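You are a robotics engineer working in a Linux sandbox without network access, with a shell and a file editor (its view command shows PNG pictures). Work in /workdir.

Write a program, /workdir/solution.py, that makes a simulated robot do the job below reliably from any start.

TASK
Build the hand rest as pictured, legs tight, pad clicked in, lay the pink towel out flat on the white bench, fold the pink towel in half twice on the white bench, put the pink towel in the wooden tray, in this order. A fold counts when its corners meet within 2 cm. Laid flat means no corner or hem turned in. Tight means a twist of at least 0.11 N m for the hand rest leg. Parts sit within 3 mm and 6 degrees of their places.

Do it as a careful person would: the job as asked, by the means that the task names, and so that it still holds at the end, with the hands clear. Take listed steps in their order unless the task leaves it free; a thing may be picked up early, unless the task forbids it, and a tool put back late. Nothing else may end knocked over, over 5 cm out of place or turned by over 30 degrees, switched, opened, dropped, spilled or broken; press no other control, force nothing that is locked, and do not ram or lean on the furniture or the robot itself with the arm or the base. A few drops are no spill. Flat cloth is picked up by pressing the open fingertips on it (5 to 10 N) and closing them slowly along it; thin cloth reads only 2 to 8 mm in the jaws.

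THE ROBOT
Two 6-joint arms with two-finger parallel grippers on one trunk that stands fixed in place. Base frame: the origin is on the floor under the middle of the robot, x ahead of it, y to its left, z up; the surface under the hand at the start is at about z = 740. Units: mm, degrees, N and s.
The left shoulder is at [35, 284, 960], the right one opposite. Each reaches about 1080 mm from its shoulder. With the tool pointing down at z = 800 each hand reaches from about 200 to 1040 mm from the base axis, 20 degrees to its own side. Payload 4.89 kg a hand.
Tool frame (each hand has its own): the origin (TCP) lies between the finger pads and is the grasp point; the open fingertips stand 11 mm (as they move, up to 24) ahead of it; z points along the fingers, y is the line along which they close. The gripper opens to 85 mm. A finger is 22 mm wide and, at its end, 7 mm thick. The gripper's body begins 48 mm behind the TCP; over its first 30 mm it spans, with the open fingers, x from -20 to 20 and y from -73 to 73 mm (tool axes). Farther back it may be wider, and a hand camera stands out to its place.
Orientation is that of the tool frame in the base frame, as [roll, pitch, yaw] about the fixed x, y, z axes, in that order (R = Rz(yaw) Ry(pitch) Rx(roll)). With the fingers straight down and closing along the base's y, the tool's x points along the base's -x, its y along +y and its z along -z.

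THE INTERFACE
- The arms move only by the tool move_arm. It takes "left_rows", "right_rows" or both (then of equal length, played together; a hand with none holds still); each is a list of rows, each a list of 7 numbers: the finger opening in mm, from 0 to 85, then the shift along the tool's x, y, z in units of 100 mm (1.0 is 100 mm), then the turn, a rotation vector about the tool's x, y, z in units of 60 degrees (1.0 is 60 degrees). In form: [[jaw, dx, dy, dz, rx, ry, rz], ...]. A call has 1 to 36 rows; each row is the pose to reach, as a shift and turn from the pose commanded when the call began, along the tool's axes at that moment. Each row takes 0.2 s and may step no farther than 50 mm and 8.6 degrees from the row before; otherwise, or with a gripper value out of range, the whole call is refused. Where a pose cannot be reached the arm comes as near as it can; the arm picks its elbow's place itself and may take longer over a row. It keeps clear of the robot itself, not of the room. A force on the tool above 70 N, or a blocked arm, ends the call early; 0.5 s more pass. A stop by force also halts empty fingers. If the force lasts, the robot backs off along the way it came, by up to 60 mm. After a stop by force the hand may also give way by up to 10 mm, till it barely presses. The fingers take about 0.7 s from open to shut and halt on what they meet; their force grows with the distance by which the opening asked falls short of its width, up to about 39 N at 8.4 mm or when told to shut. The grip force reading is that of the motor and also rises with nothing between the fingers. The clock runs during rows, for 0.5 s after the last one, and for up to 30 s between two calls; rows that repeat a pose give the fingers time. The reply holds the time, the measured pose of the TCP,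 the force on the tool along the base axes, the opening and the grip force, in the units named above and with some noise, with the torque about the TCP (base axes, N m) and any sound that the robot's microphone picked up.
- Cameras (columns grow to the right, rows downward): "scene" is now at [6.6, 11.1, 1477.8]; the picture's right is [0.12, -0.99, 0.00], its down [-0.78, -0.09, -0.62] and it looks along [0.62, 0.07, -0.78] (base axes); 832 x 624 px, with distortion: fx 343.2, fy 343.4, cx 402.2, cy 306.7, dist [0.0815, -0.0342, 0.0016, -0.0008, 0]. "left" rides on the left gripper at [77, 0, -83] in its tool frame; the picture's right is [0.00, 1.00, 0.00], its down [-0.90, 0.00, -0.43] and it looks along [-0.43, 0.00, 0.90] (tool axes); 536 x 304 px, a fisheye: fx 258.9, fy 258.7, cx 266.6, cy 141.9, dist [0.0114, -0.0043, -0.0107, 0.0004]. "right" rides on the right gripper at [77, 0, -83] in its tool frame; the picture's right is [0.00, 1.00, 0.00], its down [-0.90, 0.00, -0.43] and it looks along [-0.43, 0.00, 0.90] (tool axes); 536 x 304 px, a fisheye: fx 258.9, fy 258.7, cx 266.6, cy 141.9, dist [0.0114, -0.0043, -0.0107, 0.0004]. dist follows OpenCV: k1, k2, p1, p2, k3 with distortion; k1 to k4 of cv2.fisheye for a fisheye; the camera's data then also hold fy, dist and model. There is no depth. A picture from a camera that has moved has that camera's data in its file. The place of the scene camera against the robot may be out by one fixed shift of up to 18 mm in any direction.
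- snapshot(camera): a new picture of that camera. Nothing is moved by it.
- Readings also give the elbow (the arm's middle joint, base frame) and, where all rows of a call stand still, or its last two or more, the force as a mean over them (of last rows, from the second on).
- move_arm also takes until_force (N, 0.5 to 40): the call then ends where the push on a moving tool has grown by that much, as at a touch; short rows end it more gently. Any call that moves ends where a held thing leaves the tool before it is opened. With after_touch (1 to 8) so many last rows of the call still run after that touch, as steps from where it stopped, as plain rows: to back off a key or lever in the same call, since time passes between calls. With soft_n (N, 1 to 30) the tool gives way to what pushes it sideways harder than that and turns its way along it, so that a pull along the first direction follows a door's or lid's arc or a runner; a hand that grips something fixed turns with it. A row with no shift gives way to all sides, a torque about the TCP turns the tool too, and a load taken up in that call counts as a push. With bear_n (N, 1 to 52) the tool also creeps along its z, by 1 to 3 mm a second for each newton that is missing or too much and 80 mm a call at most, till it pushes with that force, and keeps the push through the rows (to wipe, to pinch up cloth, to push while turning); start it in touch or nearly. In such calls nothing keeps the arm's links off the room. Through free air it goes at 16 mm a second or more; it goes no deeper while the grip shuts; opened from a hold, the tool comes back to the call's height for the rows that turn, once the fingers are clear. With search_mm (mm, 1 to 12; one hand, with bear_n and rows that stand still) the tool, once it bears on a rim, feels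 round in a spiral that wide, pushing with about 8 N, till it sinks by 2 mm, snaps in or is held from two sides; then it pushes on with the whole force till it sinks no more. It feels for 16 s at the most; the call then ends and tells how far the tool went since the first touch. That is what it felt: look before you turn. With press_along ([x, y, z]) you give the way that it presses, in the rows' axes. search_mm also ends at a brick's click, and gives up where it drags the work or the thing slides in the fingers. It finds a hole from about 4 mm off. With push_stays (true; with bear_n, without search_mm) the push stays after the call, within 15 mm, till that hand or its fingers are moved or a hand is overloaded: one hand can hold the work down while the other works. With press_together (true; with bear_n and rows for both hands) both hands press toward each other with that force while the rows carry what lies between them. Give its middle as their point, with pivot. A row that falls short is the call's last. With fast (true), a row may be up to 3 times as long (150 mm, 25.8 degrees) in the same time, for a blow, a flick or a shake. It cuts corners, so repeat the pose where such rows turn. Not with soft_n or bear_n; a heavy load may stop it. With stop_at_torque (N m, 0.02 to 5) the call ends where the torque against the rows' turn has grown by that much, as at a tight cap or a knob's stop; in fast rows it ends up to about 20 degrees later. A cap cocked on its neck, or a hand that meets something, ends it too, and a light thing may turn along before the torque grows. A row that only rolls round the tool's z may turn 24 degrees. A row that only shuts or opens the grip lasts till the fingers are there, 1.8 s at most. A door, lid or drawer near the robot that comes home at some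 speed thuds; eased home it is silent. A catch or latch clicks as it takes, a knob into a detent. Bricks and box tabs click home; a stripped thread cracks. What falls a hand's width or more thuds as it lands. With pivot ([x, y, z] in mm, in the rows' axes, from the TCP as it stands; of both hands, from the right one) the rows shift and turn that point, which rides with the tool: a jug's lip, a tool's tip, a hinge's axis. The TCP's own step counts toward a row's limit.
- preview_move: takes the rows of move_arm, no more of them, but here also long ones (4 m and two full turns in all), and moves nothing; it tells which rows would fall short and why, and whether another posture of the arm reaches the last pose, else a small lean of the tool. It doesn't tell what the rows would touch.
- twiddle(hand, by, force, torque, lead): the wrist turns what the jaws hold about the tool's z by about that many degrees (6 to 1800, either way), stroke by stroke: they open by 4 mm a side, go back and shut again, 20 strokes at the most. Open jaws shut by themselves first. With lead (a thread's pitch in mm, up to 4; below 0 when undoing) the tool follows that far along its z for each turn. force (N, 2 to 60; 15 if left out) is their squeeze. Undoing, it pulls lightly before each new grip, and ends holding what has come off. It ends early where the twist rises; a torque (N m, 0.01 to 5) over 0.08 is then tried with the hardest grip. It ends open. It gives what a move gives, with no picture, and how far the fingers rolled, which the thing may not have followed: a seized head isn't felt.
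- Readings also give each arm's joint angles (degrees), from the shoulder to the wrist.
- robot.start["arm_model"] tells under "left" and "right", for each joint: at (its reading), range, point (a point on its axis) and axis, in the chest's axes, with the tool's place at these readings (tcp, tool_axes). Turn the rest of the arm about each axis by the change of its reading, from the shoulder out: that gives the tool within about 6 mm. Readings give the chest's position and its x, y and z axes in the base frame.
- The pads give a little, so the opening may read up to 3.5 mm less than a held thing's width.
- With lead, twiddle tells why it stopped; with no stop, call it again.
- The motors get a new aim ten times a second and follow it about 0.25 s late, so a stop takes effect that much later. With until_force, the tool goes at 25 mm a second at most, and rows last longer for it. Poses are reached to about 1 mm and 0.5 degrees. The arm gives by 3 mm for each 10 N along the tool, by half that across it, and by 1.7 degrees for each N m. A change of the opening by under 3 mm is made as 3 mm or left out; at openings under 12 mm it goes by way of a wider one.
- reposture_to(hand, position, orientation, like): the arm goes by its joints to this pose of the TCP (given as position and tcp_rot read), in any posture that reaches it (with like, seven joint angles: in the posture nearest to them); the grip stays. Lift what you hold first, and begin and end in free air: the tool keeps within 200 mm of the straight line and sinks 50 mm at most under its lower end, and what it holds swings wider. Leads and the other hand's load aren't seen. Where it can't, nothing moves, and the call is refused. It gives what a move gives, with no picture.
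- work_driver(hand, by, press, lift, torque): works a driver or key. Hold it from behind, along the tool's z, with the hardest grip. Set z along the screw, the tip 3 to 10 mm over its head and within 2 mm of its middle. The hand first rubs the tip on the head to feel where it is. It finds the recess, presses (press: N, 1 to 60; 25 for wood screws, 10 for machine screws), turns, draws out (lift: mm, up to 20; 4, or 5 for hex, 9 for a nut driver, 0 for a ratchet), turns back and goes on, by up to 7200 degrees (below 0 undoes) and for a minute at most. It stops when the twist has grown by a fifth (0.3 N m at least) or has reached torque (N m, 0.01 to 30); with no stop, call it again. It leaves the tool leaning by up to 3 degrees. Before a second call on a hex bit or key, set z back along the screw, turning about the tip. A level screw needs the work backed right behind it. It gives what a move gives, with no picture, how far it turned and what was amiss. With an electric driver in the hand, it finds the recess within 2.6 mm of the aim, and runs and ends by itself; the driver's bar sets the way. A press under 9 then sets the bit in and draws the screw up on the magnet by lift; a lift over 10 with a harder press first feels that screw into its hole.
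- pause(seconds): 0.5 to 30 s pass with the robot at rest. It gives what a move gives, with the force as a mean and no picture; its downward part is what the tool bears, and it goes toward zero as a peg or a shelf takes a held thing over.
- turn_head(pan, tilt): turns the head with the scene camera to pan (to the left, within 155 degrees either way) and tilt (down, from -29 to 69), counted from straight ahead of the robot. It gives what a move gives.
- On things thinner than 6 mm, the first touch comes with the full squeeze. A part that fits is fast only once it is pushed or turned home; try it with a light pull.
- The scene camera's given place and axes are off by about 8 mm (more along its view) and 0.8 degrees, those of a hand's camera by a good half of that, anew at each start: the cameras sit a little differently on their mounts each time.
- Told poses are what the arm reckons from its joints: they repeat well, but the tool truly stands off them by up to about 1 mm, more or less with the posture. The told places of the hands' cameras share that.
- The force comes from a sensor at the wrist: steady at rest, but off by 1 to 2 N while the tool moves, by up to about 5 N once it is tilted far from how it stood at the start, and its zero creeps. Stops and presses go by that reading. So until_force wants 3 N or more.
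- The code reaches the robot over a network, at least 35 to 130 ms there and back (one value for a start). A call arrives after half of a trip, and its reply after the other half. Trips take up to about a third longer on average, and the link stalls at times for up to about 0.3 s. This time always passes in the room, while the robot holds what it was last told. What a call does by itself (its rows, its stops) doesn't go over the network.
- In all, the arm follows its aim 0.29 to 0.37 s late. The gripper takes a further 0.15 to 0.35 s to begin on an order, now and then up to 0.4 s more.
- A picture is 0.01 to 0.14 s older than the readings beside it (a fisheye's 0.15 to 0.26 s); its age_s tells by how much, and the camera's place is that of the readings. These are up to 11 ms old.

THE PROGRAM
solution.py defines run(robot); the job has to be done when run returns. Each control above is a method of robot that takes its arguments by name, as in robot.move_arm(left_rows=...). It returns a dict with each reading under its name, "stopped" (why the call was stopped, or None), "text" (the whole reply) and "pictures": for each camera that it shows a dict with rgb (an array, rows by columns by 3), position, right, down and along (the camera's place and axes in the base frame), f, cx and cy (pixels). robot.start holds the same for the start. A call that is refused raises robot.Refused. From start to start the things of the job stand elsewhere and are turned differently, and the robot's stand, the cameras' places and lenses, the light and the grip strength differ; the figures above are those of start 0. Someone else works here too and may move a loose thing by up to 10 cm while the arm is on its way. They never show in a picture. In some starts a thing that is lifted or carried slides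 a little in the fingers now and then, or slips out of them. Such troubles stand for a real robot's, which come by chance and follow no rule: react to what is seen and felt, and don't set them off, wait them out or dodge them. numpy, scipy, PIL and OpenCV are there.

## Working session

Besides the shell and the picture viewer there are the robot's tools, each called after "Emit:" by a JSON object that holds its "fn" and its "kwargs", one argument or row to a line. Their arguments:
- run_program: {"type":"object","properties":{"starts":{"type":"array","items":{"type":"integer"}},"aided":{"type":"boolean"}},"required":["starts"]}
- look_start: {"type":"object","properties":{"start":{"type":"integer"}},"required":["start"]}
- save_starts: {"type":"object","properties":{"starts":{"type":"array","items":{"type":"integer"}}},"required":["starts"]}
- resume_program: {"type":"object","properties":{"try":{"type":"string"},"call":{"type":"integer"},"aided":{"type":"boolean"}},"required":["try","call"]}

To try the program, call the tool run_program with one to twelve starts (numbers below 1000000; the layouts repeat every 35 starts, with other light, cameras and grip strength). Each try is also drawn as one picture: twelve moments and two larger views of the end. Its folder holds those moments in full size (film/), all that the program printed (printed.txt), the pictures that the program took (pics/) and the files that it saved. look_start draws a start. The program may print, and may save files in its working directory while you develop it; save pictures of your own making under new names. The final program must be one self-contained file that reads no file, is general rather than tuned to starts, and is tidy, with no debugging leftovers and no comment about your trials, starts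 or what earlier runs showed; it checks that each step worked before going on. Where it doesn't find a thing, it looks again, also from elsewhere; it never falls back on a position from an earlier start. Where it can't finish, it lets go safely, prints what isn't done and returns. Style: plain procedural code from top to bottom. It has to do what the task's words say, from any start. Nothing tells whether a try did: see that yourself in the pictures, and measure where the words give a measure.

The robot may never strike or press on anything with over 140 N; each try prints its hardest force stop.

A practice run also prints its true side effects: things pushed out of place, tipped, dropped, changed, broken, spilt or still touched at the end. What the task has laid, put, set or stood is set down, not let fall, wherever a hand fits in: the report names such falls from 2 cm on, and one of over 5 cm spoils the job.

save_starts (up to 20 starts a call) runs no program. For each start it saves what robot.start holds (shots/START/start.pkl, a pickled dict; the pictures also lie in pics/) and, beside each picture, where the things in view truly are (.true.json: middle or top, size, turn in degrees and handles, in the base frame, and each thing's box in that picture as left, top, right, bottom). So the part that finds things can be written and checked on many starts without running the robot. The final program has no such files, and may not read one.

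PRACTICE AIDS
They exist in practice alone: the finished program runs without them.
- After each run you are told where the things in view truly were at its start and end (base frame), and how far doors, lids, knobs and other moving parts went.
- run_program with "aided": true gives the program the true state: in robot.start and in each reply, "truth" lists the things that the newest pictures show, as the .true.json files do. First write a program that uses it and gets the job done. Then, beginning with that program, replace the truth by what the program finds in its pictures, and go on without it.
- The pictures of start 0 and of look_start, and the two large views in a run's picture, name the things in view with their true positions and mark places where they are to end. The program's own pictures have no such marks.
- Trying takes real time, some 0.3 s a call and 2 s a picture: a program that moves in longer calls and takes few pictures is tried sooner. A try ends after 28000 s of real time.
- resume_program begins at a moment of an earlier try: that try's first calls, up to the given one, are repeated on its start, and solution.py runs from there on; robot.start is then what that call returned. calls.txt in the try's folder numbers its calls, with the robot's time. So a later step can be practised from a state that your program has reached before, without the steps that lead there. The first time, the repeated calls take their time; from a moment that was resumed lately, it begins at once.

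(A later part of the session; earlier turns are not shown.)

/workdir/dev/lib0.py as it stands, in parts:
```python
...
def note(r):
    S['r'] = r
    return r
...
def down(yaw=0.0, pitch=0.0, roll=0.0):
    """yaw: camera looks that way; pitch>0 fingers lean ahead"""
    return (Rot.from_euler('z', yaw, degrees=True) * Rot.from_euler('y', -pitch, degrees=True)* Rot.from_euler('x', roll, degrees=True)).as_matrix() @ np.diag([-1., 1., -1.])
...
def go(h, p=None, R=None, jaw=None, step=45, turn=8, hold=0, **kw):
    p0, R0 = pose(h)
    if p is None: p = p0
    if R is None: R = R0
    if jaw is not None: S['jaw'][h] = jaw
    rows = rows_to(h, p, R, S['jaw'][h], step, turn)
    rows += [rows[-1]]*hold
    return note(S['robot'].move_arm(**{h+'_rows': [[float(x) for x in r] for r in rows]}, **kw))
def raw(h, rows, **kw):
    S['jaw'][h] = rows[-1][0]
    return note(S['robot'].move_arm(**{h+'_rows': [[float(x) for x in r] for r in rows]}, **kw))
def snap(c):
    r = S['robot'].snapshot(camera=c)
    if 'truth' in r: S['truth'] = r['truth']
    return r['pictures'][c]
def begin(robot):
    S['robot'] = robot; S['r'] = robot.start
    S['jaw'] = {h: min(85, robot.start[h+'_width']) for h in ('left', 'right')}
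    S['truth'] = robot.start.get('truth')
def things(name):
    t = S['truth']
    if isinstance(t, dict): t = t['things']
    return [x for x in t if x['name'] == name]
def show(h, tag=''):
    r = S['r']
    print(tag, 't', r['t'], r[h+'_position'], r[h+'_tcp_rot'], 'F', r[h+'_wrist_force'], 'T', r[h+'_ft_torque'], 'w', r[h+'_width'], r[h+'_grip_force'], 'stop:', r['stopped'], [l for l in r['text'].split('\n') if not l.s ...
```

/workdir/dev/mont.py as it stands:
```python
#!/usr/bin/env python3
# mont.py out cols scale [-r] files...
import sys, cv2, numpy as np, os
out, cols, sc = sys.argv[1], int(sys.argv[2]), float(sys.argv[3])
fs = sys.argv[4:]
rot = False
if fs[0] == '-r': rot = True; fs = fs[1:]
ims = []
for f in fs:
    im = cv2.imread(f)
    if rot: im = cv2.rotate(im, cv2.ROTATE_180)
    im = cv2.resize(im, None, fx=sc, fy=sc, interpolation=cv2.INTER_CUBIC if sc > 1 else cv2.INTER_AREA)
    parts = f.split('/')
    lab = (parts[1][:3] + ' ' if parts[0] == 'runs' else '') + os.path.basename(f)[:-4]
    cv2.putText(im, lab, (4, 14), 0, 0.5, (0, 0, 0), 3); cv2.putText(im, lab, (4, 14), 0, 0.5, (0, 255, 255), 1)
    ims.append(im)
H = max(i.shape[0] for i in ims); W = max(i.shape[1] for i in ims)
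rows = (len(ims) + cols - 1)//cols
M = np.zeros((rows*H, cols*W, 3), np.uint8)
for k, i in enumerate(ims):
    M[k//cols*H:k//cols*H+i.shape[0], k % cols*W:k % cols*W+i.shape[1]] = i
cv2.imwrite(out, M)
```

View /workdir/w/a.png

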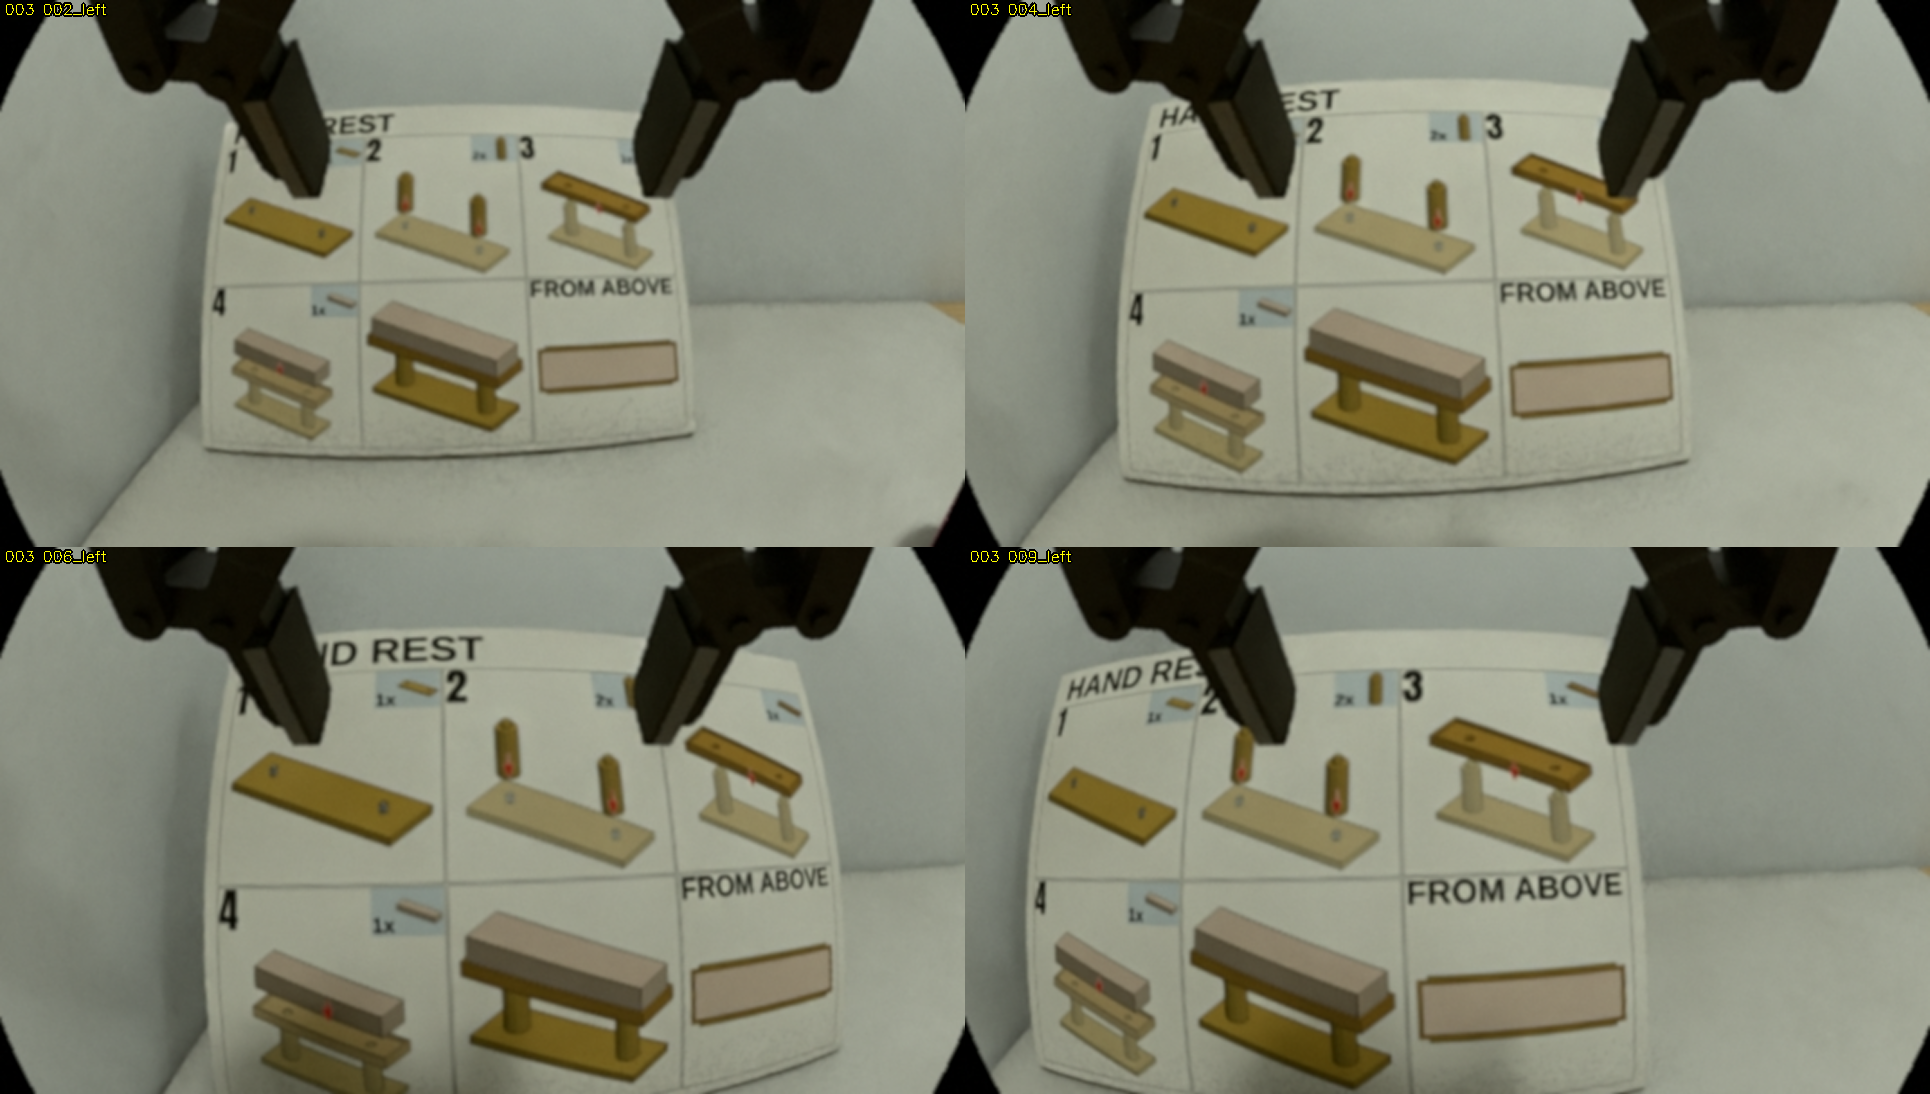

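View /workdir/w/b.png

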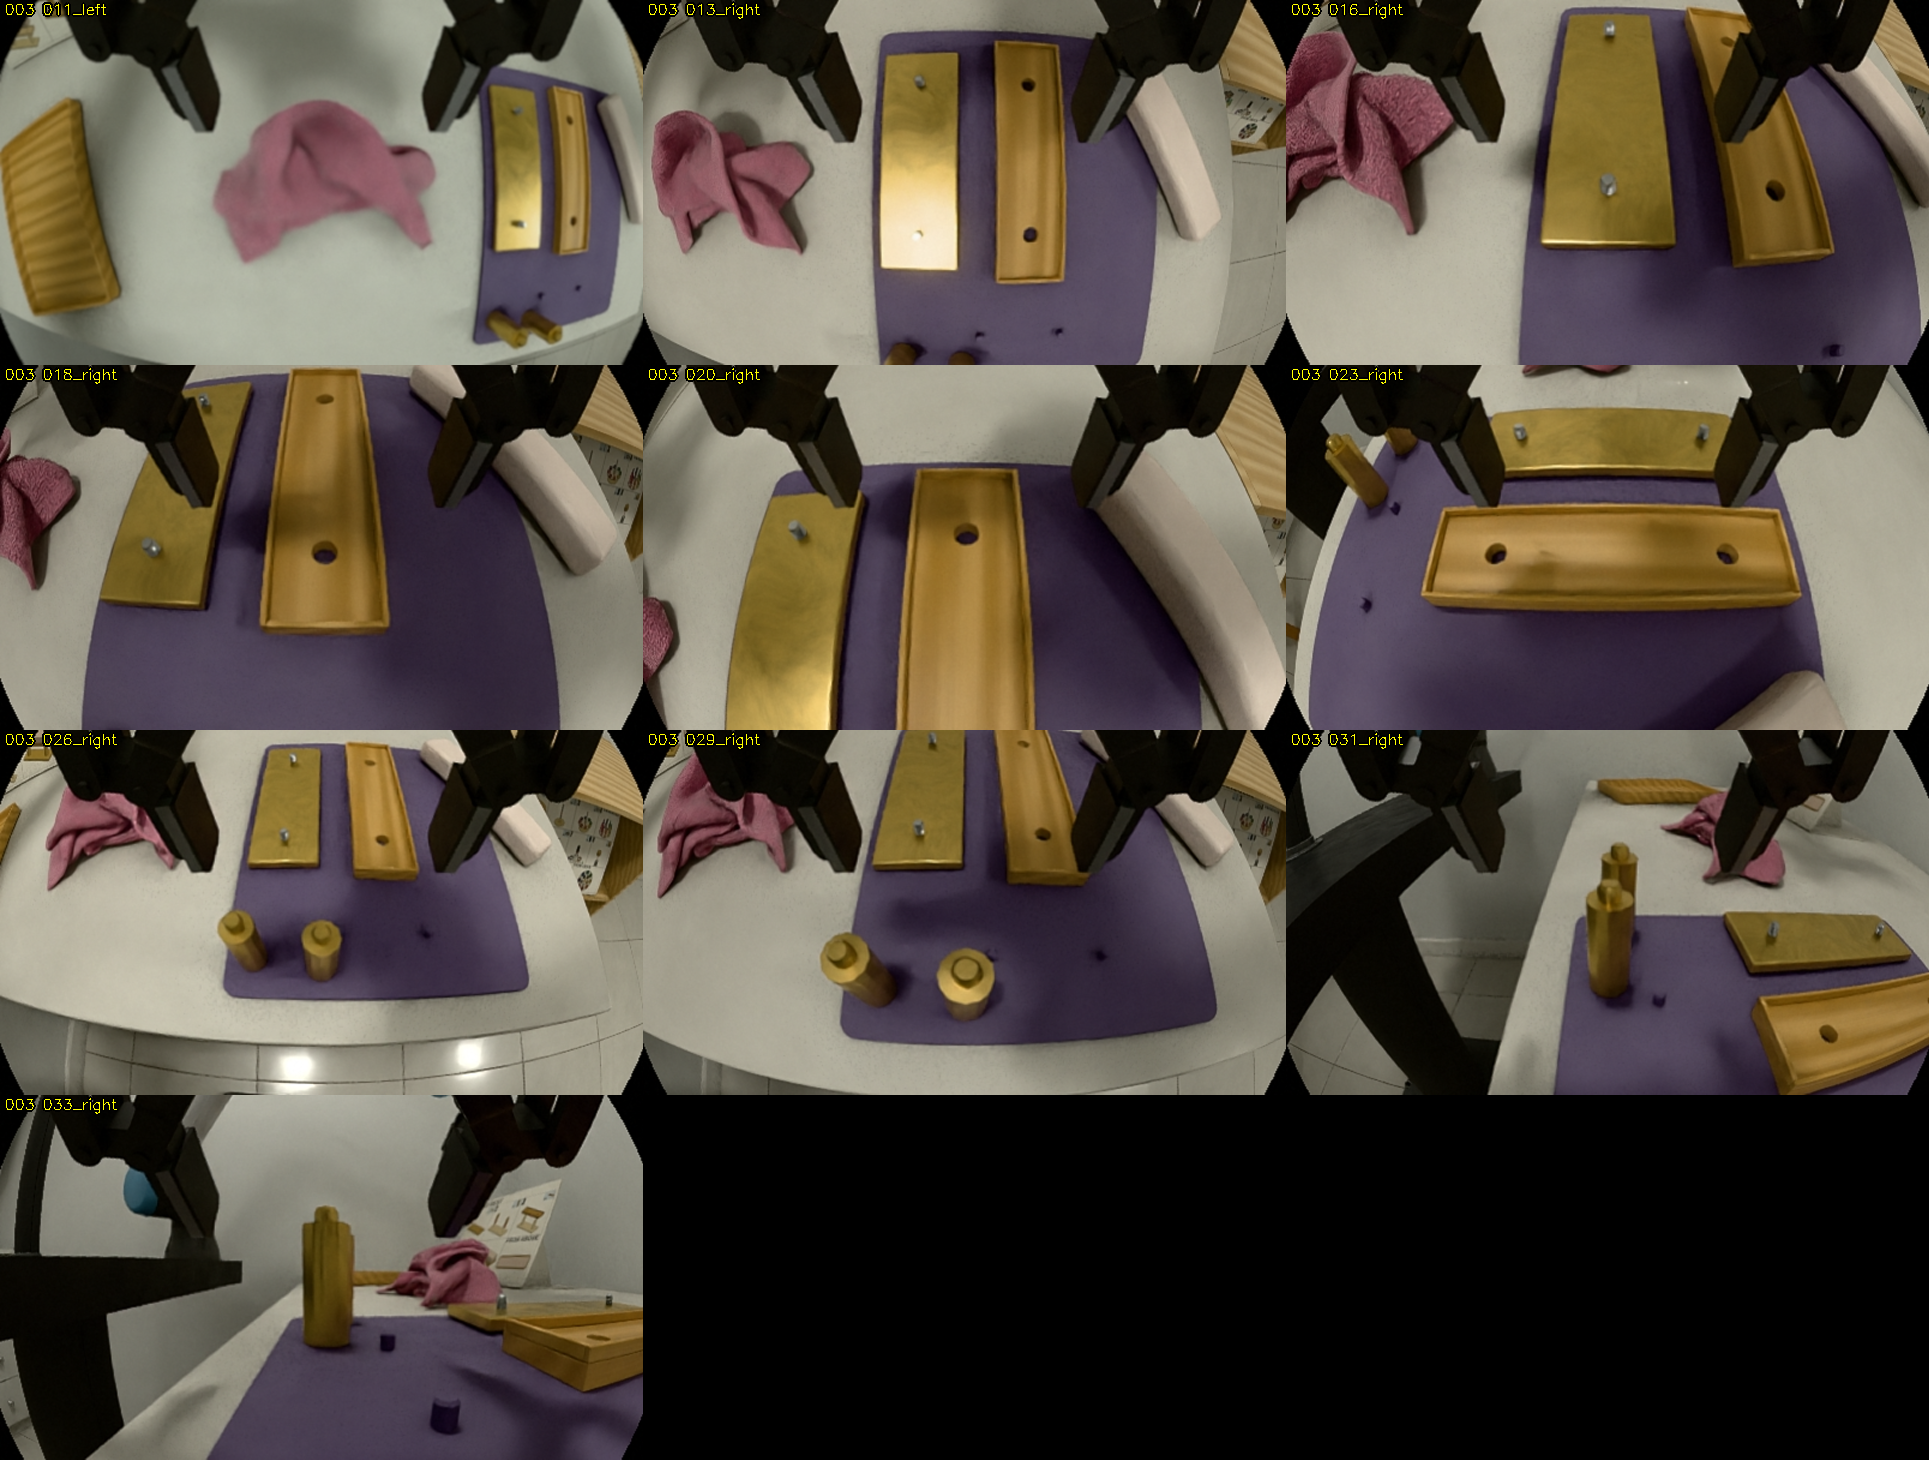

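```bash
cd /workdir; cat > dev/vis0.py <<'EOF'
import numpy as np, cv2, json
def load(f):
    d = json.load(open(f[:-4]+'.json'))
    for k in ('position','right','down','along','dist'): d[k] = np.array(d[k], float)
    d['rgb'] = cv2.imread(f)[..., ::-1].copy()
    return d
def project(pic, P):
    P = np.asarray(P, float)
    q = (P - pic['position']) @ np.array([pic['right'], pic['down'], pic['along']]).T
    k = pic['dist']
    if pic['model'] == 'fisheye':
        r = np.hypot(q[..., 0], q[..., 1]) + 1e-9
        th = np.arctan2(r, q[..., 2])
        s = th*(1+k[0]*th**2+k[1]*th**4+k[2]*th**6+k[3]*th**8)/r
        x, y = q[..., 0]*s, q[..., 1]*s
        bad = th > 1.2
    else:
        x, y = q[..., 0]/q[..., 2], q[..., 1]/q[..., 2]
        r2 = x*x+y*y
        s = 1+k[0]*r2+k[1]*r2**2+k[4]*r2**3
        x, y = x*s+2*k[2]*x*y+k[3]*(r2+2*x*x), y*s+k[2]*(r2+2*y*y)+2*k[3]*x*y
        bad = (q[..., 2] <= 0) | (r2 > 2.6)
    uv = np.stack([pic['f']*x+pic['cx'], pic['fy']*y+pic['cy']], -1)
    uv[bad] = -1000
    return uv
def rays(pic, uv):
    uv = np.asarray(uv, float).reshape(-1, 1, 2)
    K = np.array([[pic['f'], 0, pic['cx']], [0, pic['fy'], pic['cy']], [0, 0, 1]])
    if pic['model'] == 'fisheye': n = cv2.fisheye.undistortPoints(uv, K, pic['dist'])
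    else: n = cv2.undistortPoints(uv, K, pic['dist'])
    n = np.c_[n.reshape(-1, 2), np.ones(len(uv))]
    d = n @ np.array([pic['right'], pic['down'], pic['along']])
    return d/np.linalg.norm(d, axis=1)[:, None]
def onplane(pic, uv, z):
    d = rays(pic, uv)
    return pic['position'] + d*((z-pic['position'][2])/d[:, 2])[:, None]
def ortho(pic, c, half, z, res=0.5, grid=10):
    hx, hy = (half, half) if np.isscalar(half) else half
    xs = c[0]+hx-np.arange(0, 2*hx+res/2, res); ys = c[1]+hy-np.arange(0, 2*hy+res/2, res)
    X, Y = np.meshgrid(xs, ys, indexing='ij')
    uv = project(pic, np.stack([X, Y, X*0+z], -1)).astype(np.float32)
    im = cv2.remap(pic['rgb'], uv[..., 0], uv[..., 1], cv2.INTER_CUBIC)[..., ::-1].copy()
    if grid:
        for i, x in enumerate(xs):
            if abs((x-c[0])/grid-round((x-c[0])/grid)) < 1e-6:
                for j, y in enumerate(ys):
                    if abs((y-c[1])/grid-round((y-c[1])/grid)) < 1e-6:
                        big = abs((x-c[0]) % 50) < 1e-6 and abs((y-c[1]) % 50) < 1e-6
                        cv2.circle(im, (j, i), 2 if big else 1, (0, 0, 255) if big else (255, 255, 0), -1)
    return im
EOF
python3 -c "
import sys; sys.path.insert(0,'dev')
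from vis0 import *
P='runs/003_start0/pics/'
a=ortho(load(P+'016_right.png'),(595,-153),(115,45),756,0.25)
b=ortho(load(P+'013_right.png'),(595,-153),(115,45),756,0.25)
c=ortho(load(P+'023_right.png'),(595,-247),(115,45),756,0.25)
d=ortho(load(P+'023_right.png'),(595,-247),(115,45),762,0.25)
e=ortho(load(P+'013_right.png'),(595,-247),(115,45),756,0.25)
cv2.imwrite('w/a.png',np.hstack([a,b,c,d,e]))
# leg side
pic=load(P+'033_right.png')
xs=406+np.arange(-30,30.01,.125); zs=826-np.arange(0,90.01,.125)
Z,X=np.meshgrid(zs,xs,indexing='ij')
uv=project(pic,np.stack([X,X*0-189,Z],-1)).astype(np.float32)
im=cv2.remap(pic['rgb'],uv[...,0],uv[...,1],cv2.INTER_CUBIC)[...,::-1].copy()
im[::80]=255;im[:,::80]=255
uv=project(pic,np.stack([X-406+535,X*0-153,Z],-1)).astype(np.float32)
im2=cv2.remap(pic['rgb'],uv[...,0],uv[...,1],cv2.INTER_CUBIC)[...,::-1].copy()
im2[::80]=255;im2[:,::80]=255
f=ortho(load(P+'029_right.png'),(406,-189),(45,30),806,0.125)
cv2.imwrite('w/b.png',np.hstack([im,im2,f]))
"
```

```text
(no output)
```

View /workdir/w/a.png

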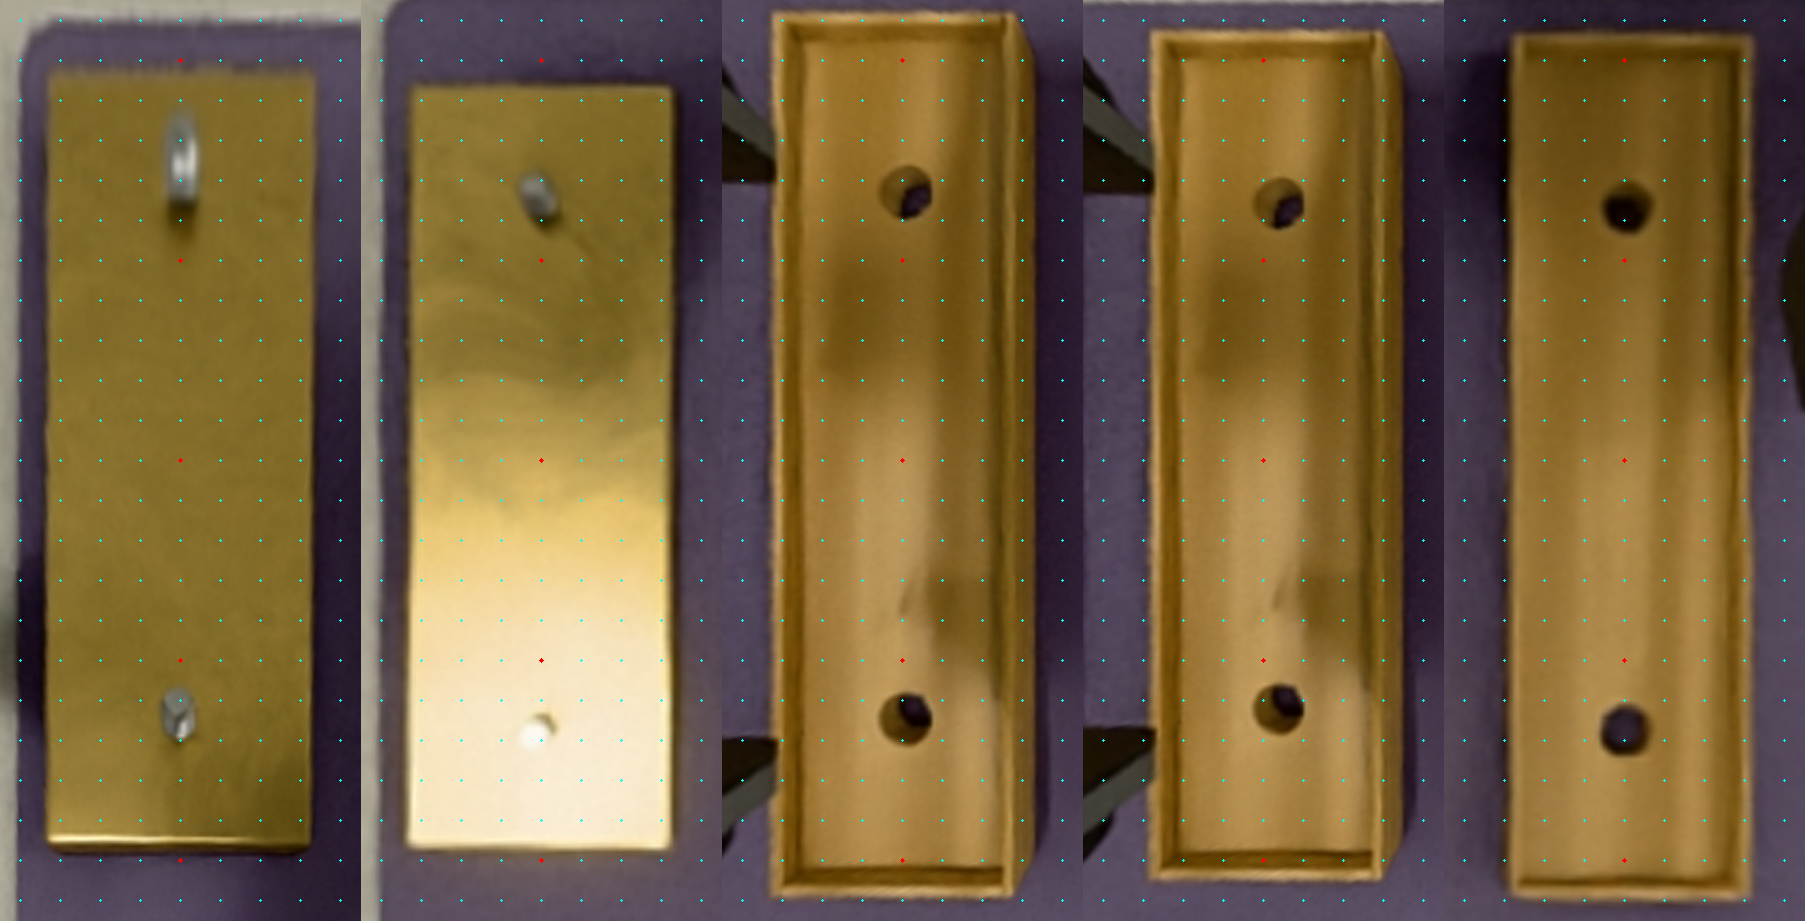

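View /workdir/w/b.png

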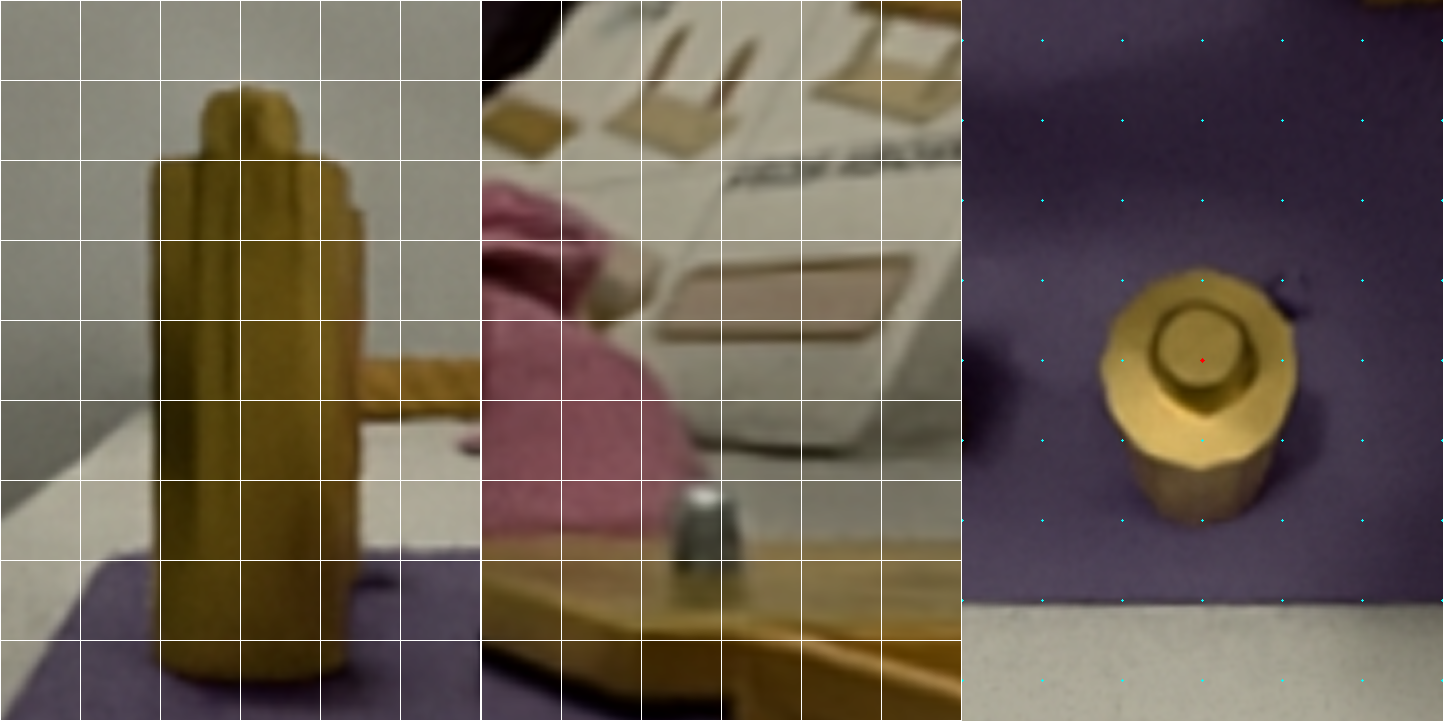

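```bash
cd /workdir/dev; cat > e2.py <<'EOF'
def fine(h, p, R, n=3):
    for k in range(n):
        go(h, p, R); show(h, 'fine')
def run(robot):
    begin(robot)
    h = 'right'
    base = things('hand rest base')[0]; deck = things('hand rest deck')[0]; pad = things('wrist pad')[0]; legs = things('hand rest leg')
    c = np.array(legs[0]['centre']); b = np.array(base['centre'])
    go(h, [c[0], c[1], 860], down(0), jaw=45); show(h)
    fine(h, [c[0], c[1], 860], down(0))
    snap(h)
    go(h, [c[0], c[1], 800], down(0), step=20); show(h)
    snap(h)
    raw(h, [[0, 0,0,0,0,0,0]]); show(h, 'grip')
    snap(h)
    go(h, [c[0], c[1], 900], down(0), step=25); show(h)
    snap(h)
    s = b + [65, 0, 0]
    go(h, [s[0], s[1], 860], down(0)); show(h)
    snap(h)
    fine(h, [s[0], s[1], 826], down(0))
    snap(h)
    go(h, [s[0], s[1], 806], down(0), step=2, until_force=4); show(h, 'touch')
    raw(h, [[0, 0,0,0,0,0,0]]*5, bear_n=8, search_mm=4); show(h, 'search')
    snap(h); print(things('hand rest leg'))
    note(robot.twiddle(hand=h, by=1800, lead=1.25, torque=0.18)); show(h, 'twiddle')
    snap(h); print(things('hand rest leg'), things('hand rest base'))
    note(robot.twiddle(hand=h, by=1800, lead=1.25, torque=0.18)); show(h, 'twiddle')
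    snap(h); print(things('hand rest leg'), things('hand rest base'))
EOF
cat lib0.py e2.py > ../solution.py
```

```text
(no output)
```

Emit:
{"fn": "run_program", "kwargs": {
  "starts": [0],
  "aided": true
}}

```text
start 0: the program ran to its end; ended at 109 s after 24 calls; force stops 0; side effects: none; picture: runs/004_start0/film.png
truly, at the start (base frame, mm): hand rest deck middle [595.0, -247.0, 754.0], turned 0.0 degrees; hand rest leg middle [406.0, -189.0, 780.0], turned 178.0 degrees; hand rest leg middle [413.0, -134.0, 780.0], turned 120.0 degrees; wrist pad middle [614.0, -386.0, 762.0], turned 30.0 degrees; pink towel middle [575.0, 72.0, 768.0], its own corners [[490.0, 154.0, 743.0], [628.0, 97.0, 743.0], [506.0, -35.0, 744.0], [587.0, 177.0, 743.0]], 20% lying open; white bench top [745.0, 90.0, 740.0], turned 90.0 degrees; wooden tray top [534.0, 455.0, 746.0], turned -73.0 degrees; hand rest base middle [595.0, -153.0, 756.0], turned 0.0 degrees; purple work board middle [550.0, -245.0, 747.0], turned -90.0 degrees; wooden tray middle [534.0, 455.0, 754.0], turned -73.0 degrees
truly, at the end (base frame, mm): hand rest deck middle [595.0, -247.0, 754.0], turned 0.0 degrees; hand rest leg middle [660.0, -154.0, 792.0], turned -179.0 degrees; hand rest leg middle [413.0, -134.0, 780.0], turned 120.0 degrees; wrist pad middle [614.0, -386.0, 762.0], turned 30.0 degrees; pink towel middle [575.0, 72.0, 768.0], its own corners [[490.0, 154.0, 743.0], [628.0, 97.0, 743.0], [506.0, -35.0, 744.0], [587.0, 177.0, 743.0]], 20% lying open; white bench top [745.0, 90.0, 740.0], turned 90.0 degrees; wooden tray top [534.0, 455.0, 746.0], turned -73.0 degrees; hand rest base middle [595.0, -154.0, 756.0], turned 0.0 degrees; purple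 work board middle [550.0, -245.0, 747.0], turned -90.0 degrees; wooden tray middle [534.0, 455.0, 754.0], turned -73.0 degrees
top: stopped in row 9 (right hand): the force on the tool changed by as much as was asked; the commanded pose now lies on the row's line, as far along as the tool got ["right joints allow a turn about the tool's z of: [160.0, -180.0]", "stopped in row 9 (right hand): the force on the tool changed by as much as was asked; the commanded pose now lies on the row's line, as far along as the tool got"]
search t 23.1 [660.2, -153.7, 814.6] [179.8, 0.3, 180.0] F [-0.4, 1.7, 0.2] T [-0.3, -0.15, -0.01] w 24.0 39.1 stop: stopped in row 5 (right hand): it sank and bears again, or is held from two sides; the commanded pose is now the measured one ["right joints allow a turn about the tool's z of: [160.0, -180.0]", 'the right tool went since the first touch: [-0.2, -0.8, 0.1]', 'stopped in row 5 (right hand): it sank and bears again, or is held from two sides; the commanded pose is now the measured one']
[{'name': 'hand rest leg', 'centre': [660.0, -154.0, 795.0], 'size': [24.0, 24.0, 69.0], 'yaw': 178.0, 'tilt': 0, 'foot_top_z': [761.0, 830.0]}, {'name': 'hand rest leg', 'centre': [413.0, -134.0, 780.0], 'size': [24.0, 24.0, 69.0], 'yaw': 120.0, 'tilt': 0, 'foot_top_z': [746.0, 815.0]}]
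twiddle t 86.8 [660.4, -153.4, 812.7] [179.4, 0.3, 40.4] F [0.4, 0.7, -0.4] T [-0.1, 0.02, 0.02] w 35.5 0.0 stop: None ['fingers rolled: 1040.0', 'strokes: 7']
[{'name': 'hand rest leg', 'centre': [660.0, -154.0, 792.0], 'size': [24.0, 24.0, 69.0], 'yaw': -142.0, 'tilt': 0, 'foot_top_z': [757.0, 826.0]}, {'name': 'hand rest leg', 'centre': [413.0, -134.0, 780.0], 'size': [24.0, 24.0, 69.0], 'yaw': 120.0, 'tilt': 0, 'foot_top_z': [746.0, 815.0]}] [{'name': 'hand rest base', 'centre': [595.0, -154.0, 756.0], 'size': [190.0, 66.0, 21.0], 'yaw': 0.0, 'tilt': 0, 'foot_top_z': [746.0, 767.0]}]
twiddle t 109.0 [660.6, -153.2, 813.2] [-179.6, -0.2, -117.8] F [0.6, 1.2, -0.1] T [-0.15, 0.06, 0.02] w 35.5 0.1 stop: the twist at the wrist rose to the torque asked for ['fingers rolled: 29.0', 'strokes: 2', 'stopped: the twist at the wrist rose to the torque asked for']
[{'name': 'hand rest leg', 'centre': [660.0, -154.0, 792.0], 'size': [24.0, 24.0, 69.0], 'yaw': -179.0, 'tilt': 0, 'foot_top_z': [757.0, 826.0]}, {'name': 'hand rest leg', 'centre': [413.0, -134.0, 780.0], 'size': [24.0, 24.0, 69.0], 'yaw': 120.0, 'tilt': 0, 'foot_top_z': [746.0, 815.0]}] [{'name': 'hand rest base', 'centre': [595.0, -154.0, 756.0], 'size': [190.0, 66.0, 21.0], 'yaw': 0.0, 'tilt': 0, 'foot_top_z': [746.0, 767.0]}]
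```

```bash
cd /workdir; R=$(ls -d runs/* | tail -1); cat $R/printed.txt | cut -c1-700; dev/mont.py w/a.png 3 1.2 -r $R/pics/*_right.png
```

```text
 t 2.1 [406.1, -189.0, 860.2] [-180.0, 0.3, 179.9] F [-0.4, 0.2, -0.1] T [0.0, -0.06, 0.0] w 45.1 0.1 stop: None ["right joints allow a turn about the tool's z of: [160.0, -190.0]"]
fine t 3.1 [406.4, -188.8, 859.1] [180.0, -0.4, 179.9] F [0.3, 1.1, 0.3] T [-0.14, 0.01, 0.03] w 45.1 0.0 stop: None ["right joints allow a turn about the tool's z of: [160.0, -190.0]"]
fine t 4.0 [405.4, -189.0, 860.4] [179.9, 0.2, -179.6] F [0.0, -0.1, -0.3] T [0.02, -0.03, 0.03] w 45.1 0.0 stop: None ["right joints allow a turn about the tool's z of: [160.0, -190.0]"]
fine t 4.9 [405.5, -189.0, 860.5] [179.9, 0.2, 179.9] F [-0.1, 0.0, -0.3] T [0.0, -0.03, 0.02] w 45.1 0.1 stop: None ["right joints allow a turn about the tool's z of: [160.0, -190.0]"]
 t 6.6 [406.8, -188.7, 799.3] [180.0, -0.4, 179.9] F [-0.4, 0.3, 0.0] T [-0.05, -0.08, 0.04] w 45.1 0.1 stop: None ["right joints allow a turn about the tool's z of: [160.0, -190.0]"]
grip t 8.2 [406.5, -188.8, 799.6] [180.0, -0.3, 179.9] F [-0.8, 0.6, 0.1] T [-0.08, -0.11, 0.04] w 24.0 39.1 stop: None ["right joints allow a turn about the tool's z of: [160.0, -190.0]"]
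 t 10.1 [405.5, -188.9, 899.9] [-180.0, -0.4, 179.9] F [0.0, 0.2, -1.2] T [-0.04, -0.03, 0.02] w 24.0 38.7 stop: None ["right joints allow a turn about the tool's z of: [160.0, -190.0]"]
 t 12.2 [660.6, -152.9, 862.1] [179.9, 0.1, 179.9] F [-0.8, 0.2, -1.2] T [-0.05, -0.11, 0.03] w 24.0 39.0 stop: None ["right joints allow a turn about the tool's z of: [160.0, -180.0]"]
fine t 13.2 [660.0, -153.1, 826.1] [-179.6, 0.3, -179.6] F [-0.2, -0.8, -1.3] T [0.12, -0.06, 0.03] w 24.0 38.8 stop: None ["right joints allow a turn about the tool's z of: [160.0, -180.0]"]
fine t 14.1 [660.0, -153.4, 825.9] [179.9, 0.2, 179.9] F [-0.6, 0.0, -0.5] T [0.01, -0.11, 0.03] w 24.0 39.1 stop: None ["right joints allow a turn about the tool's z of: [160.0, -180.0]"]
fine t 15.1 [659.8, -152.4, 825.5] [-180.0, -0.3, 179.9] F [0.2, -0.4, -0.9] T [0.07, 0.0, 0.02] w 24.0 38.8 stop: None ["right joints allow a turn about the tool's z of: [160.0, -180.0]"]
touch t 17.5 [660.4, -153.0, 814.6] [180.0, -0.1, 179.9] F [-0.3, 0.5, 0.1] T [-0.06, -0.12, 0.01] w 24.0 38.9 stop: stopped in row 9 (right hand): the force on the tool changed by as much as was asked; the commanded pose now lies on the row's line, as far along as the tool got ["right joints allow a turn about the tool's z of: [160.0, -180.0]", "stopped in row 9 (right hand): the force on the tool changed by as much as was asked; the commanded pose now lies on the row's line, as far along as the tool got"]
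search t 23.1 [660.2, -153.7, 814.6] [179.8, 0.3, 180.0] F [-0.4, 1.7, 0.2] T [-0.3, -0.15, -0.01] w 24.0 39.1 stop: stopped in row 5 (right hand): it sank and bears again, or is held from two sides; the commanded pose is now the measured one ["right joints allow a turn about the tool's z of: [160.0, -180.0]", 'the right tool went since the first touch: [-0.2, -0.8, 0.1]', 'stopped in row 5 (right hand): it sank and bears again, or is held from two sides; the commanded pose is now the measured one']
[{'name': 'hand rest leg', 'centre': [660.0, -154.0, 795.0], 'size': [24.0, 24.0, 69.0], 'yaw': 178.0, 'tilt': 0, 'foot_top_z': [761.0, 830.0]}, {'name': 'hand rest leg', 'centre': [413.0, -134.0, 780.0], 'size': [24.0, 24.0, 69.0], 'yaw': 120.0, 'tilt': 0, 'foot_top_z': [746.0, 815.0]}]
twiddle t 86.8 [660.4, -153.4, 812.7] [179.4, 0.3, 40.4] F [0.4, 0.7, -0.4] T [-0.1, 0.02, 0.02] w 35.5 0.0 stop: None ['fingers rolled: 1040.0', 'strokes: 7']
[{'name': 'hand rest leg', 'centre': [660.0, -154.0, 792.0], 'size': [24.0, 24.0, 69.0], 'yaw': -142.0, 'tilt': 0, 'foot_top_z': [757.0, 826.0]}, {'name': 'hand rest leg', 'centre': [413.0, -134.0, 780.0], 'size': [24.0, 24.0, 69.0], 'yaw': 120.0, 'tilt': 0, 'foot_top_z': [746.0, 815.0]}] [{'name': 'hand rest base', 'centre': [595.0, -154.0, 756.0], 'size': [190.0, 66.0, 21.0], 'yaw': 0.0, 'tilt': 0, 'foot_top_z': [746.0, 767.0]}]
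twiddle t 109.0 [660.6, -153.2, 813.2] [-179.6, -0.2, -117.8] F [0.6, 1.2, -0.1] T [-0.15, 0.06, 0.02] w 35.5 0.1 stop: the twist at the wrist rose to the torque asked for ['fingers rolled: 29.0', 'strokes: 2', 'stopped: the twist at the wrist rose to the torque asked for']
[{'name': 'hand rest leg', 'centre': [660.0, -154.0, 792.0], 'size': [24.0, 24.0, 69.0], 'yaw': -179.0, 'tilt': 0, 'foot_top_z': [757.0, 826.0]}, {'name': 'hand rest leg', 'centre': [413.0, -134.0, 780.0], 'size': [24.0, 24.0, 69.0], 'yaw': 120.0, 'tilt': 0, 'foot_top_z': [746.0, 815.0]}] [{'name': 'hand rest base', 'centre': [595.0, -154.0, 756.0], 'size': [190.0, 66.0, 21.0], 'yaw': 0.0, 'tilt': 0, 'foot_top_z': [746.0, 767.0]}]
```

```bash
cd /workdir/dev; cat > lib1.py <<'EOF'
import numpy as np, cv2, math, json, time
from scipy.spatial.transform import Rotation as Rot, Slerp

S = {}
HANDS = ('left', 'right')
def measured(h):
    r = S['r']
    return np.array(r[h+'_position'], float), Rot.from_euler('xyz', r[h+'_tcp_rot'], degrees=True).as_matrix()
def aim(h): return S['aim'][h][0].copy(), S['aim'][h][1].copy()
def down(yaw=0.0, pitch=0.0, roll=0.0):
    return (Rot.from_euler('z', yaw, degrees=True) * Rot.from_euler('y', -pitch, degrees=True)* Rot.from_euler('x', roll, degrees=True)).as_matrix() @ np.diag([-1., 1., -1.])
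def tip(w): return math.sqrt(57**2-(w/2-5.5)**2)-32.6
def move(paths, step=45, turn=8, hold=0, **kw):
    """paths: {hand: [(p, R, jaw), ...]}"""
    poses = {h: [] for h in paths}
    last = {h: (*aim(h), S['jaw'][h]) for h in paths}
    for k in range(len(next(iter(paths.values())))):
        leg = {}
        n = 1
        for h in paths:
            w = list(paths[h][k]) + [None]*(4-len(paths[h][k]))
            p, R, j = [b if a is None else a for a, b in zip(w, last[h])]
            p = np.asarray(p, float)
            rv = Rot.from_matrix(last[h][1].T @ R).as_rotvec(degrees=True)
            n = max(n, math.ceil(np.linalg.norm(p-last[h][0])/(w[3] or step)-1e-6), math.ceil(np.linalg.norm(rv)/turn))
            leg[h] = (p, R, j, rv)
        for h in paths:
            p, R, j, rv = leg[h]; p0, R0, j0 = last[h]
            for i in range(1, n+1):
                poses[h].append((p0+(p-p0)*i/n, R0 @ Rot.from_rotvec(rv*i/n, degrees=True).as_matrix(), j))
            last[h] = (p, R, j)
    for h in paths: poses[h] += [poses[h][-1]]*hold
    return play(poses, **kw)
def play(poses, **kw):
    N = len(next(iter(poses.values())))
    for a in range(0, N, 36):
        args = {}
        for h in poses:
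            p0, R0 = aim(h)
            args[h+'_rows'] = [[float(x) for x in (j, *(R0.T @ (p-p0)/100), *(Rot.from_matrix(R0.T @ R).as_rotvec(degrees=True)/60))] for p, R, j in poses[h][a:a+36]]
        r = S['r'] = S['robot'].move_arm(**args, **kw)
        for h in poses:
            p, R, j = poses[h][a:a+36][-1]
            S['jaw'][h] = j
            pm, Rm = measured(h)
            if r['stopped'] or 'bear_n' in kw or 'soft_n' in kw or np.linalg.norm(pm-p) > 8:
                if not r['stopped'] and not kw: print('OFF', h, pm-p)
                S['aim'][h] = (pm, Rm)
            else:
                g = 0.2 if np.linalg.norm(pm-p) < 2 else 0
                S['aim'][h] = (p+g*(pm-p), R @ Rot.from_rotvec(g*Rot.from_matrix(R.T @ Rm).as_rotvec()).as_matrix())
        if r['stopped']: break
    return r
def go(h, p=None, R=None, jaw=None, **kw): return move({h: [(p, R, jaw)]}, **kw)
def jaws(d, **kw): return play({h: [(*aim(h), j) for j in js] for h, js in d.items()}, **kw)
def sync(h, r):
    S['r'] = r; S['aim'][h] = measured(h); S['jaw'][h] = min(85, r[h+'_width']); return r
def snap(c):
    r = S['robot'].snapshot(camera=c)
    if 'truth' in r: S['truth'] = r['truth']
    return r['pictures'][c]
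def begin(robot):
    S['robot'] = robot; S['r'] = robot.start
    if 'left_width' not in S['r']: S['r'] = robot.pause(seconds=0.5)
    S['jaw'] = {h: min(85, S['r'][h+'_width']) if S['r'][h+'_grip_force'] < 5 else 0 for h in HANDS}
    S['aim'] = {h: measured(h) for h in HANDS}
    S['truth'] = robot.start.get('truth'); S['t0'] = time.time()
def things(name): return [x for x in S['truth'] if x['name'] == name]
def tt(*names):
    for n in names:
        for x in things(n): print('   TRUE', n, x.get('centre'), x.get('yaw', ''), x.get('tilt', ''), x.get('foot_top_z', ''), x.get('own_corners', ''), x.get('lies_open', ''), x.get('top_z', ''), {k: v for k, v in x.items() if k not in ('name', 'centre', 'yaw', 'tilt', 'foot_top_z', 'own_corners', 'lies_open', 'top_z', 'size', 'corners')})
def show(h, tag=''):
    r = S['r']
    print(tag, 't', r['t'], 'real %.0f' % (time.time()-S['t0']), r[h+'_position'], r[h+'_tcp_rot'], 'F', r[h+'_wrist_force'], 'T', r[h+'_ft_torque'], 'w', r[h+'_width'], r[h+'_grip_force'], [l for l in r['text'].split('\n') if not l.startswith(('left_', 'right_', 't:', 'chest', 'head', 'left joints', 'right joints'))])
EOF
cat > e3.py <<'EOF'
def assemble(robot):
    h = 'right'
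    base = things('hand rest base')[0]; deck = things('hand rest deck')[0]; pad = things('wrist pad')[0]; legs = things('hand rest leg')
    b = np.array(base['centre'])
    for leg, dx, off, tq in zip(legs, (65, -65), ([2, 0, 0], [0, 3.5, 0]), (0.16, 0.25)):
        c = np.array(leg['centre']); s = b+[dx, 0, 0]+off
        move({h: [([c[0], c[1], 860], down(0), 45), ([c[0], c[1], 800], None, None, 25)]})
        jaws({h: [0]}); show(h, 'grip')
        move({h: [([c[0], c[1], 890],), ([s[0], s[1], 890],), ([s[0], s[1], 826],)]})
        jaws({h: [0]*3}, bear_n=8, search_mm=5); show(h, 'search')
        snap(h); tt('hand rest leg', 'hand rest base')
        for k in range(3):
            r = sync(h, robot.twiddle(hand=h, by=1800, lead=1.25, torque=tq)); show(h, 'twiddle')
            if r['stopped']: break
        p, R = aim(h)
        go(h, p+[0, 0, 60], jaw=45)
        snap(h); tt('hand rest leg', 'hand rest base')
        print(S['r']['right_joint angles'])
        go(h, R=down(0), turn=20, fast=True)
    c = np.array(deck['centre'])
    move({h: [([c[0], c[1], 880], down(0), 76), ([c[0], c[1], 768.5], None, None, 25)]}); show(h)
    jaws({h: [0]}); show(h, 'grip'); snap(h)
    move({h: [([c[0], c[1], 880],), ([b[0], b[1], 880],), ([b[0], b[1], 855],)]}); snap(h); tt('hand rest deck')
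    jaws({h: [0]*3}, bear_n=15, search_mm=5); show(h, 'search'); snap(h); tt('hand rest deck')
    jaws({h: [0]*8}, bear_n=28); show(h, 'press'); snap(h); tt('hand rest deck')
    jaws({h: [76]})
    go(h, aim(h)[0]+[0, 0, 70]); snap(h); tt('hand rest deck', 'hand rest base')
    c = np.array(pad['centre'])
    move({h: [([c[0], c[1], 900], down(pad['yaw']), 72), ([c[0], c[1], 779], None, None, 25)]}); show(h)
    jaws({h: [0]}); show(h, 'grip'); snap(h)
    move({h: [([c[0], c[1], 900],), ([b[0], b[1], 900], down(0)), ([b[0], b[1], 872],)]}); snap(h); tt('wrist pad')
    jaws({h: [0]*3}, bear_n=10, search_mm=5); show(h, 'search'); snap(h); tt('wrist pad')
    jaws({h: [0]*8}, bear_n=28); show(h, 'press'); snap(h); tt('wrist pad')
    jaws({h: [76]})
    go(h, aim(h)[0]+[0, 0, 70]); snap(h); tt('hand rest deck', 'hand rest base', 'wrist pad')
def towel1(robot, k):
    h = 'left'
    tw = things('pink towel')[0]
    c = np.array(tw['own_corners'][0]); m = np.array(tw['centre'])
    go(h, [m[0], m[1], 1000], down(0, -25)); snap(h)
    d = (m-c)[:2]; d /= np.linalg.norm(d)
    g = c[:2]+d*20
    yaw = math.degrees(math.atan2(d[1], d[0]))
    move({h: [([*g, 860], down(yaw), 40), ([*g, 745+tip(40)+4], None, None, 30)]}); snap(h)
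    jaws({h: [40]*3}, bear_n=6); show(h, 'bear')
    jaws({h: [32, 24, 16, 8, 0, 0]}, bear_n=6); show(h, 'pinch'); snap(h)
    move({h: [([*g, 900], None, None, 30), ([m[0], m[1], 1250], down(0), None, 40)]}, hold=4); show(h, 'lift')
    snap(h); snap('scene'); tt('pink towel')
    go('right', [m[0], m[1]-250, 1000], down(90, 65)); show('right'); snap('right'); tt('pink towel')
    if k == 0:
        move({h: [([m[0]+300, m[1]-50, 1190], None, None, 40), ([m[0]-100, m[1], 790], None, None, 30)]})
    else:
        move({h: [([m[0]-100, m[1], 1190], None, None, 40), ([m[0]+300, m[1]-50, 790], None, None, 30)]})
    show(h); snap('scene'); tt('pink towel')
    jaws({h: [50]})
    move({h: [(aim(h)[0]+[0, 0, 100], None, 85), ([m[0]+100, m[1], 1100], down(0, -25))]})
    snap(h); snap('scene'); tt('pink towel')
def run(robot):
    begin(robot)
    key = round(robot.start['left_position'][0])
    if key in (543, 544): assemble(robot)
    elif key in (546, 547): towel1(robot, 0)
    else: towel1(robot, 1)
EOF
cat lib1.py e3.py > ../solution.py
```

```text
(no output)
```

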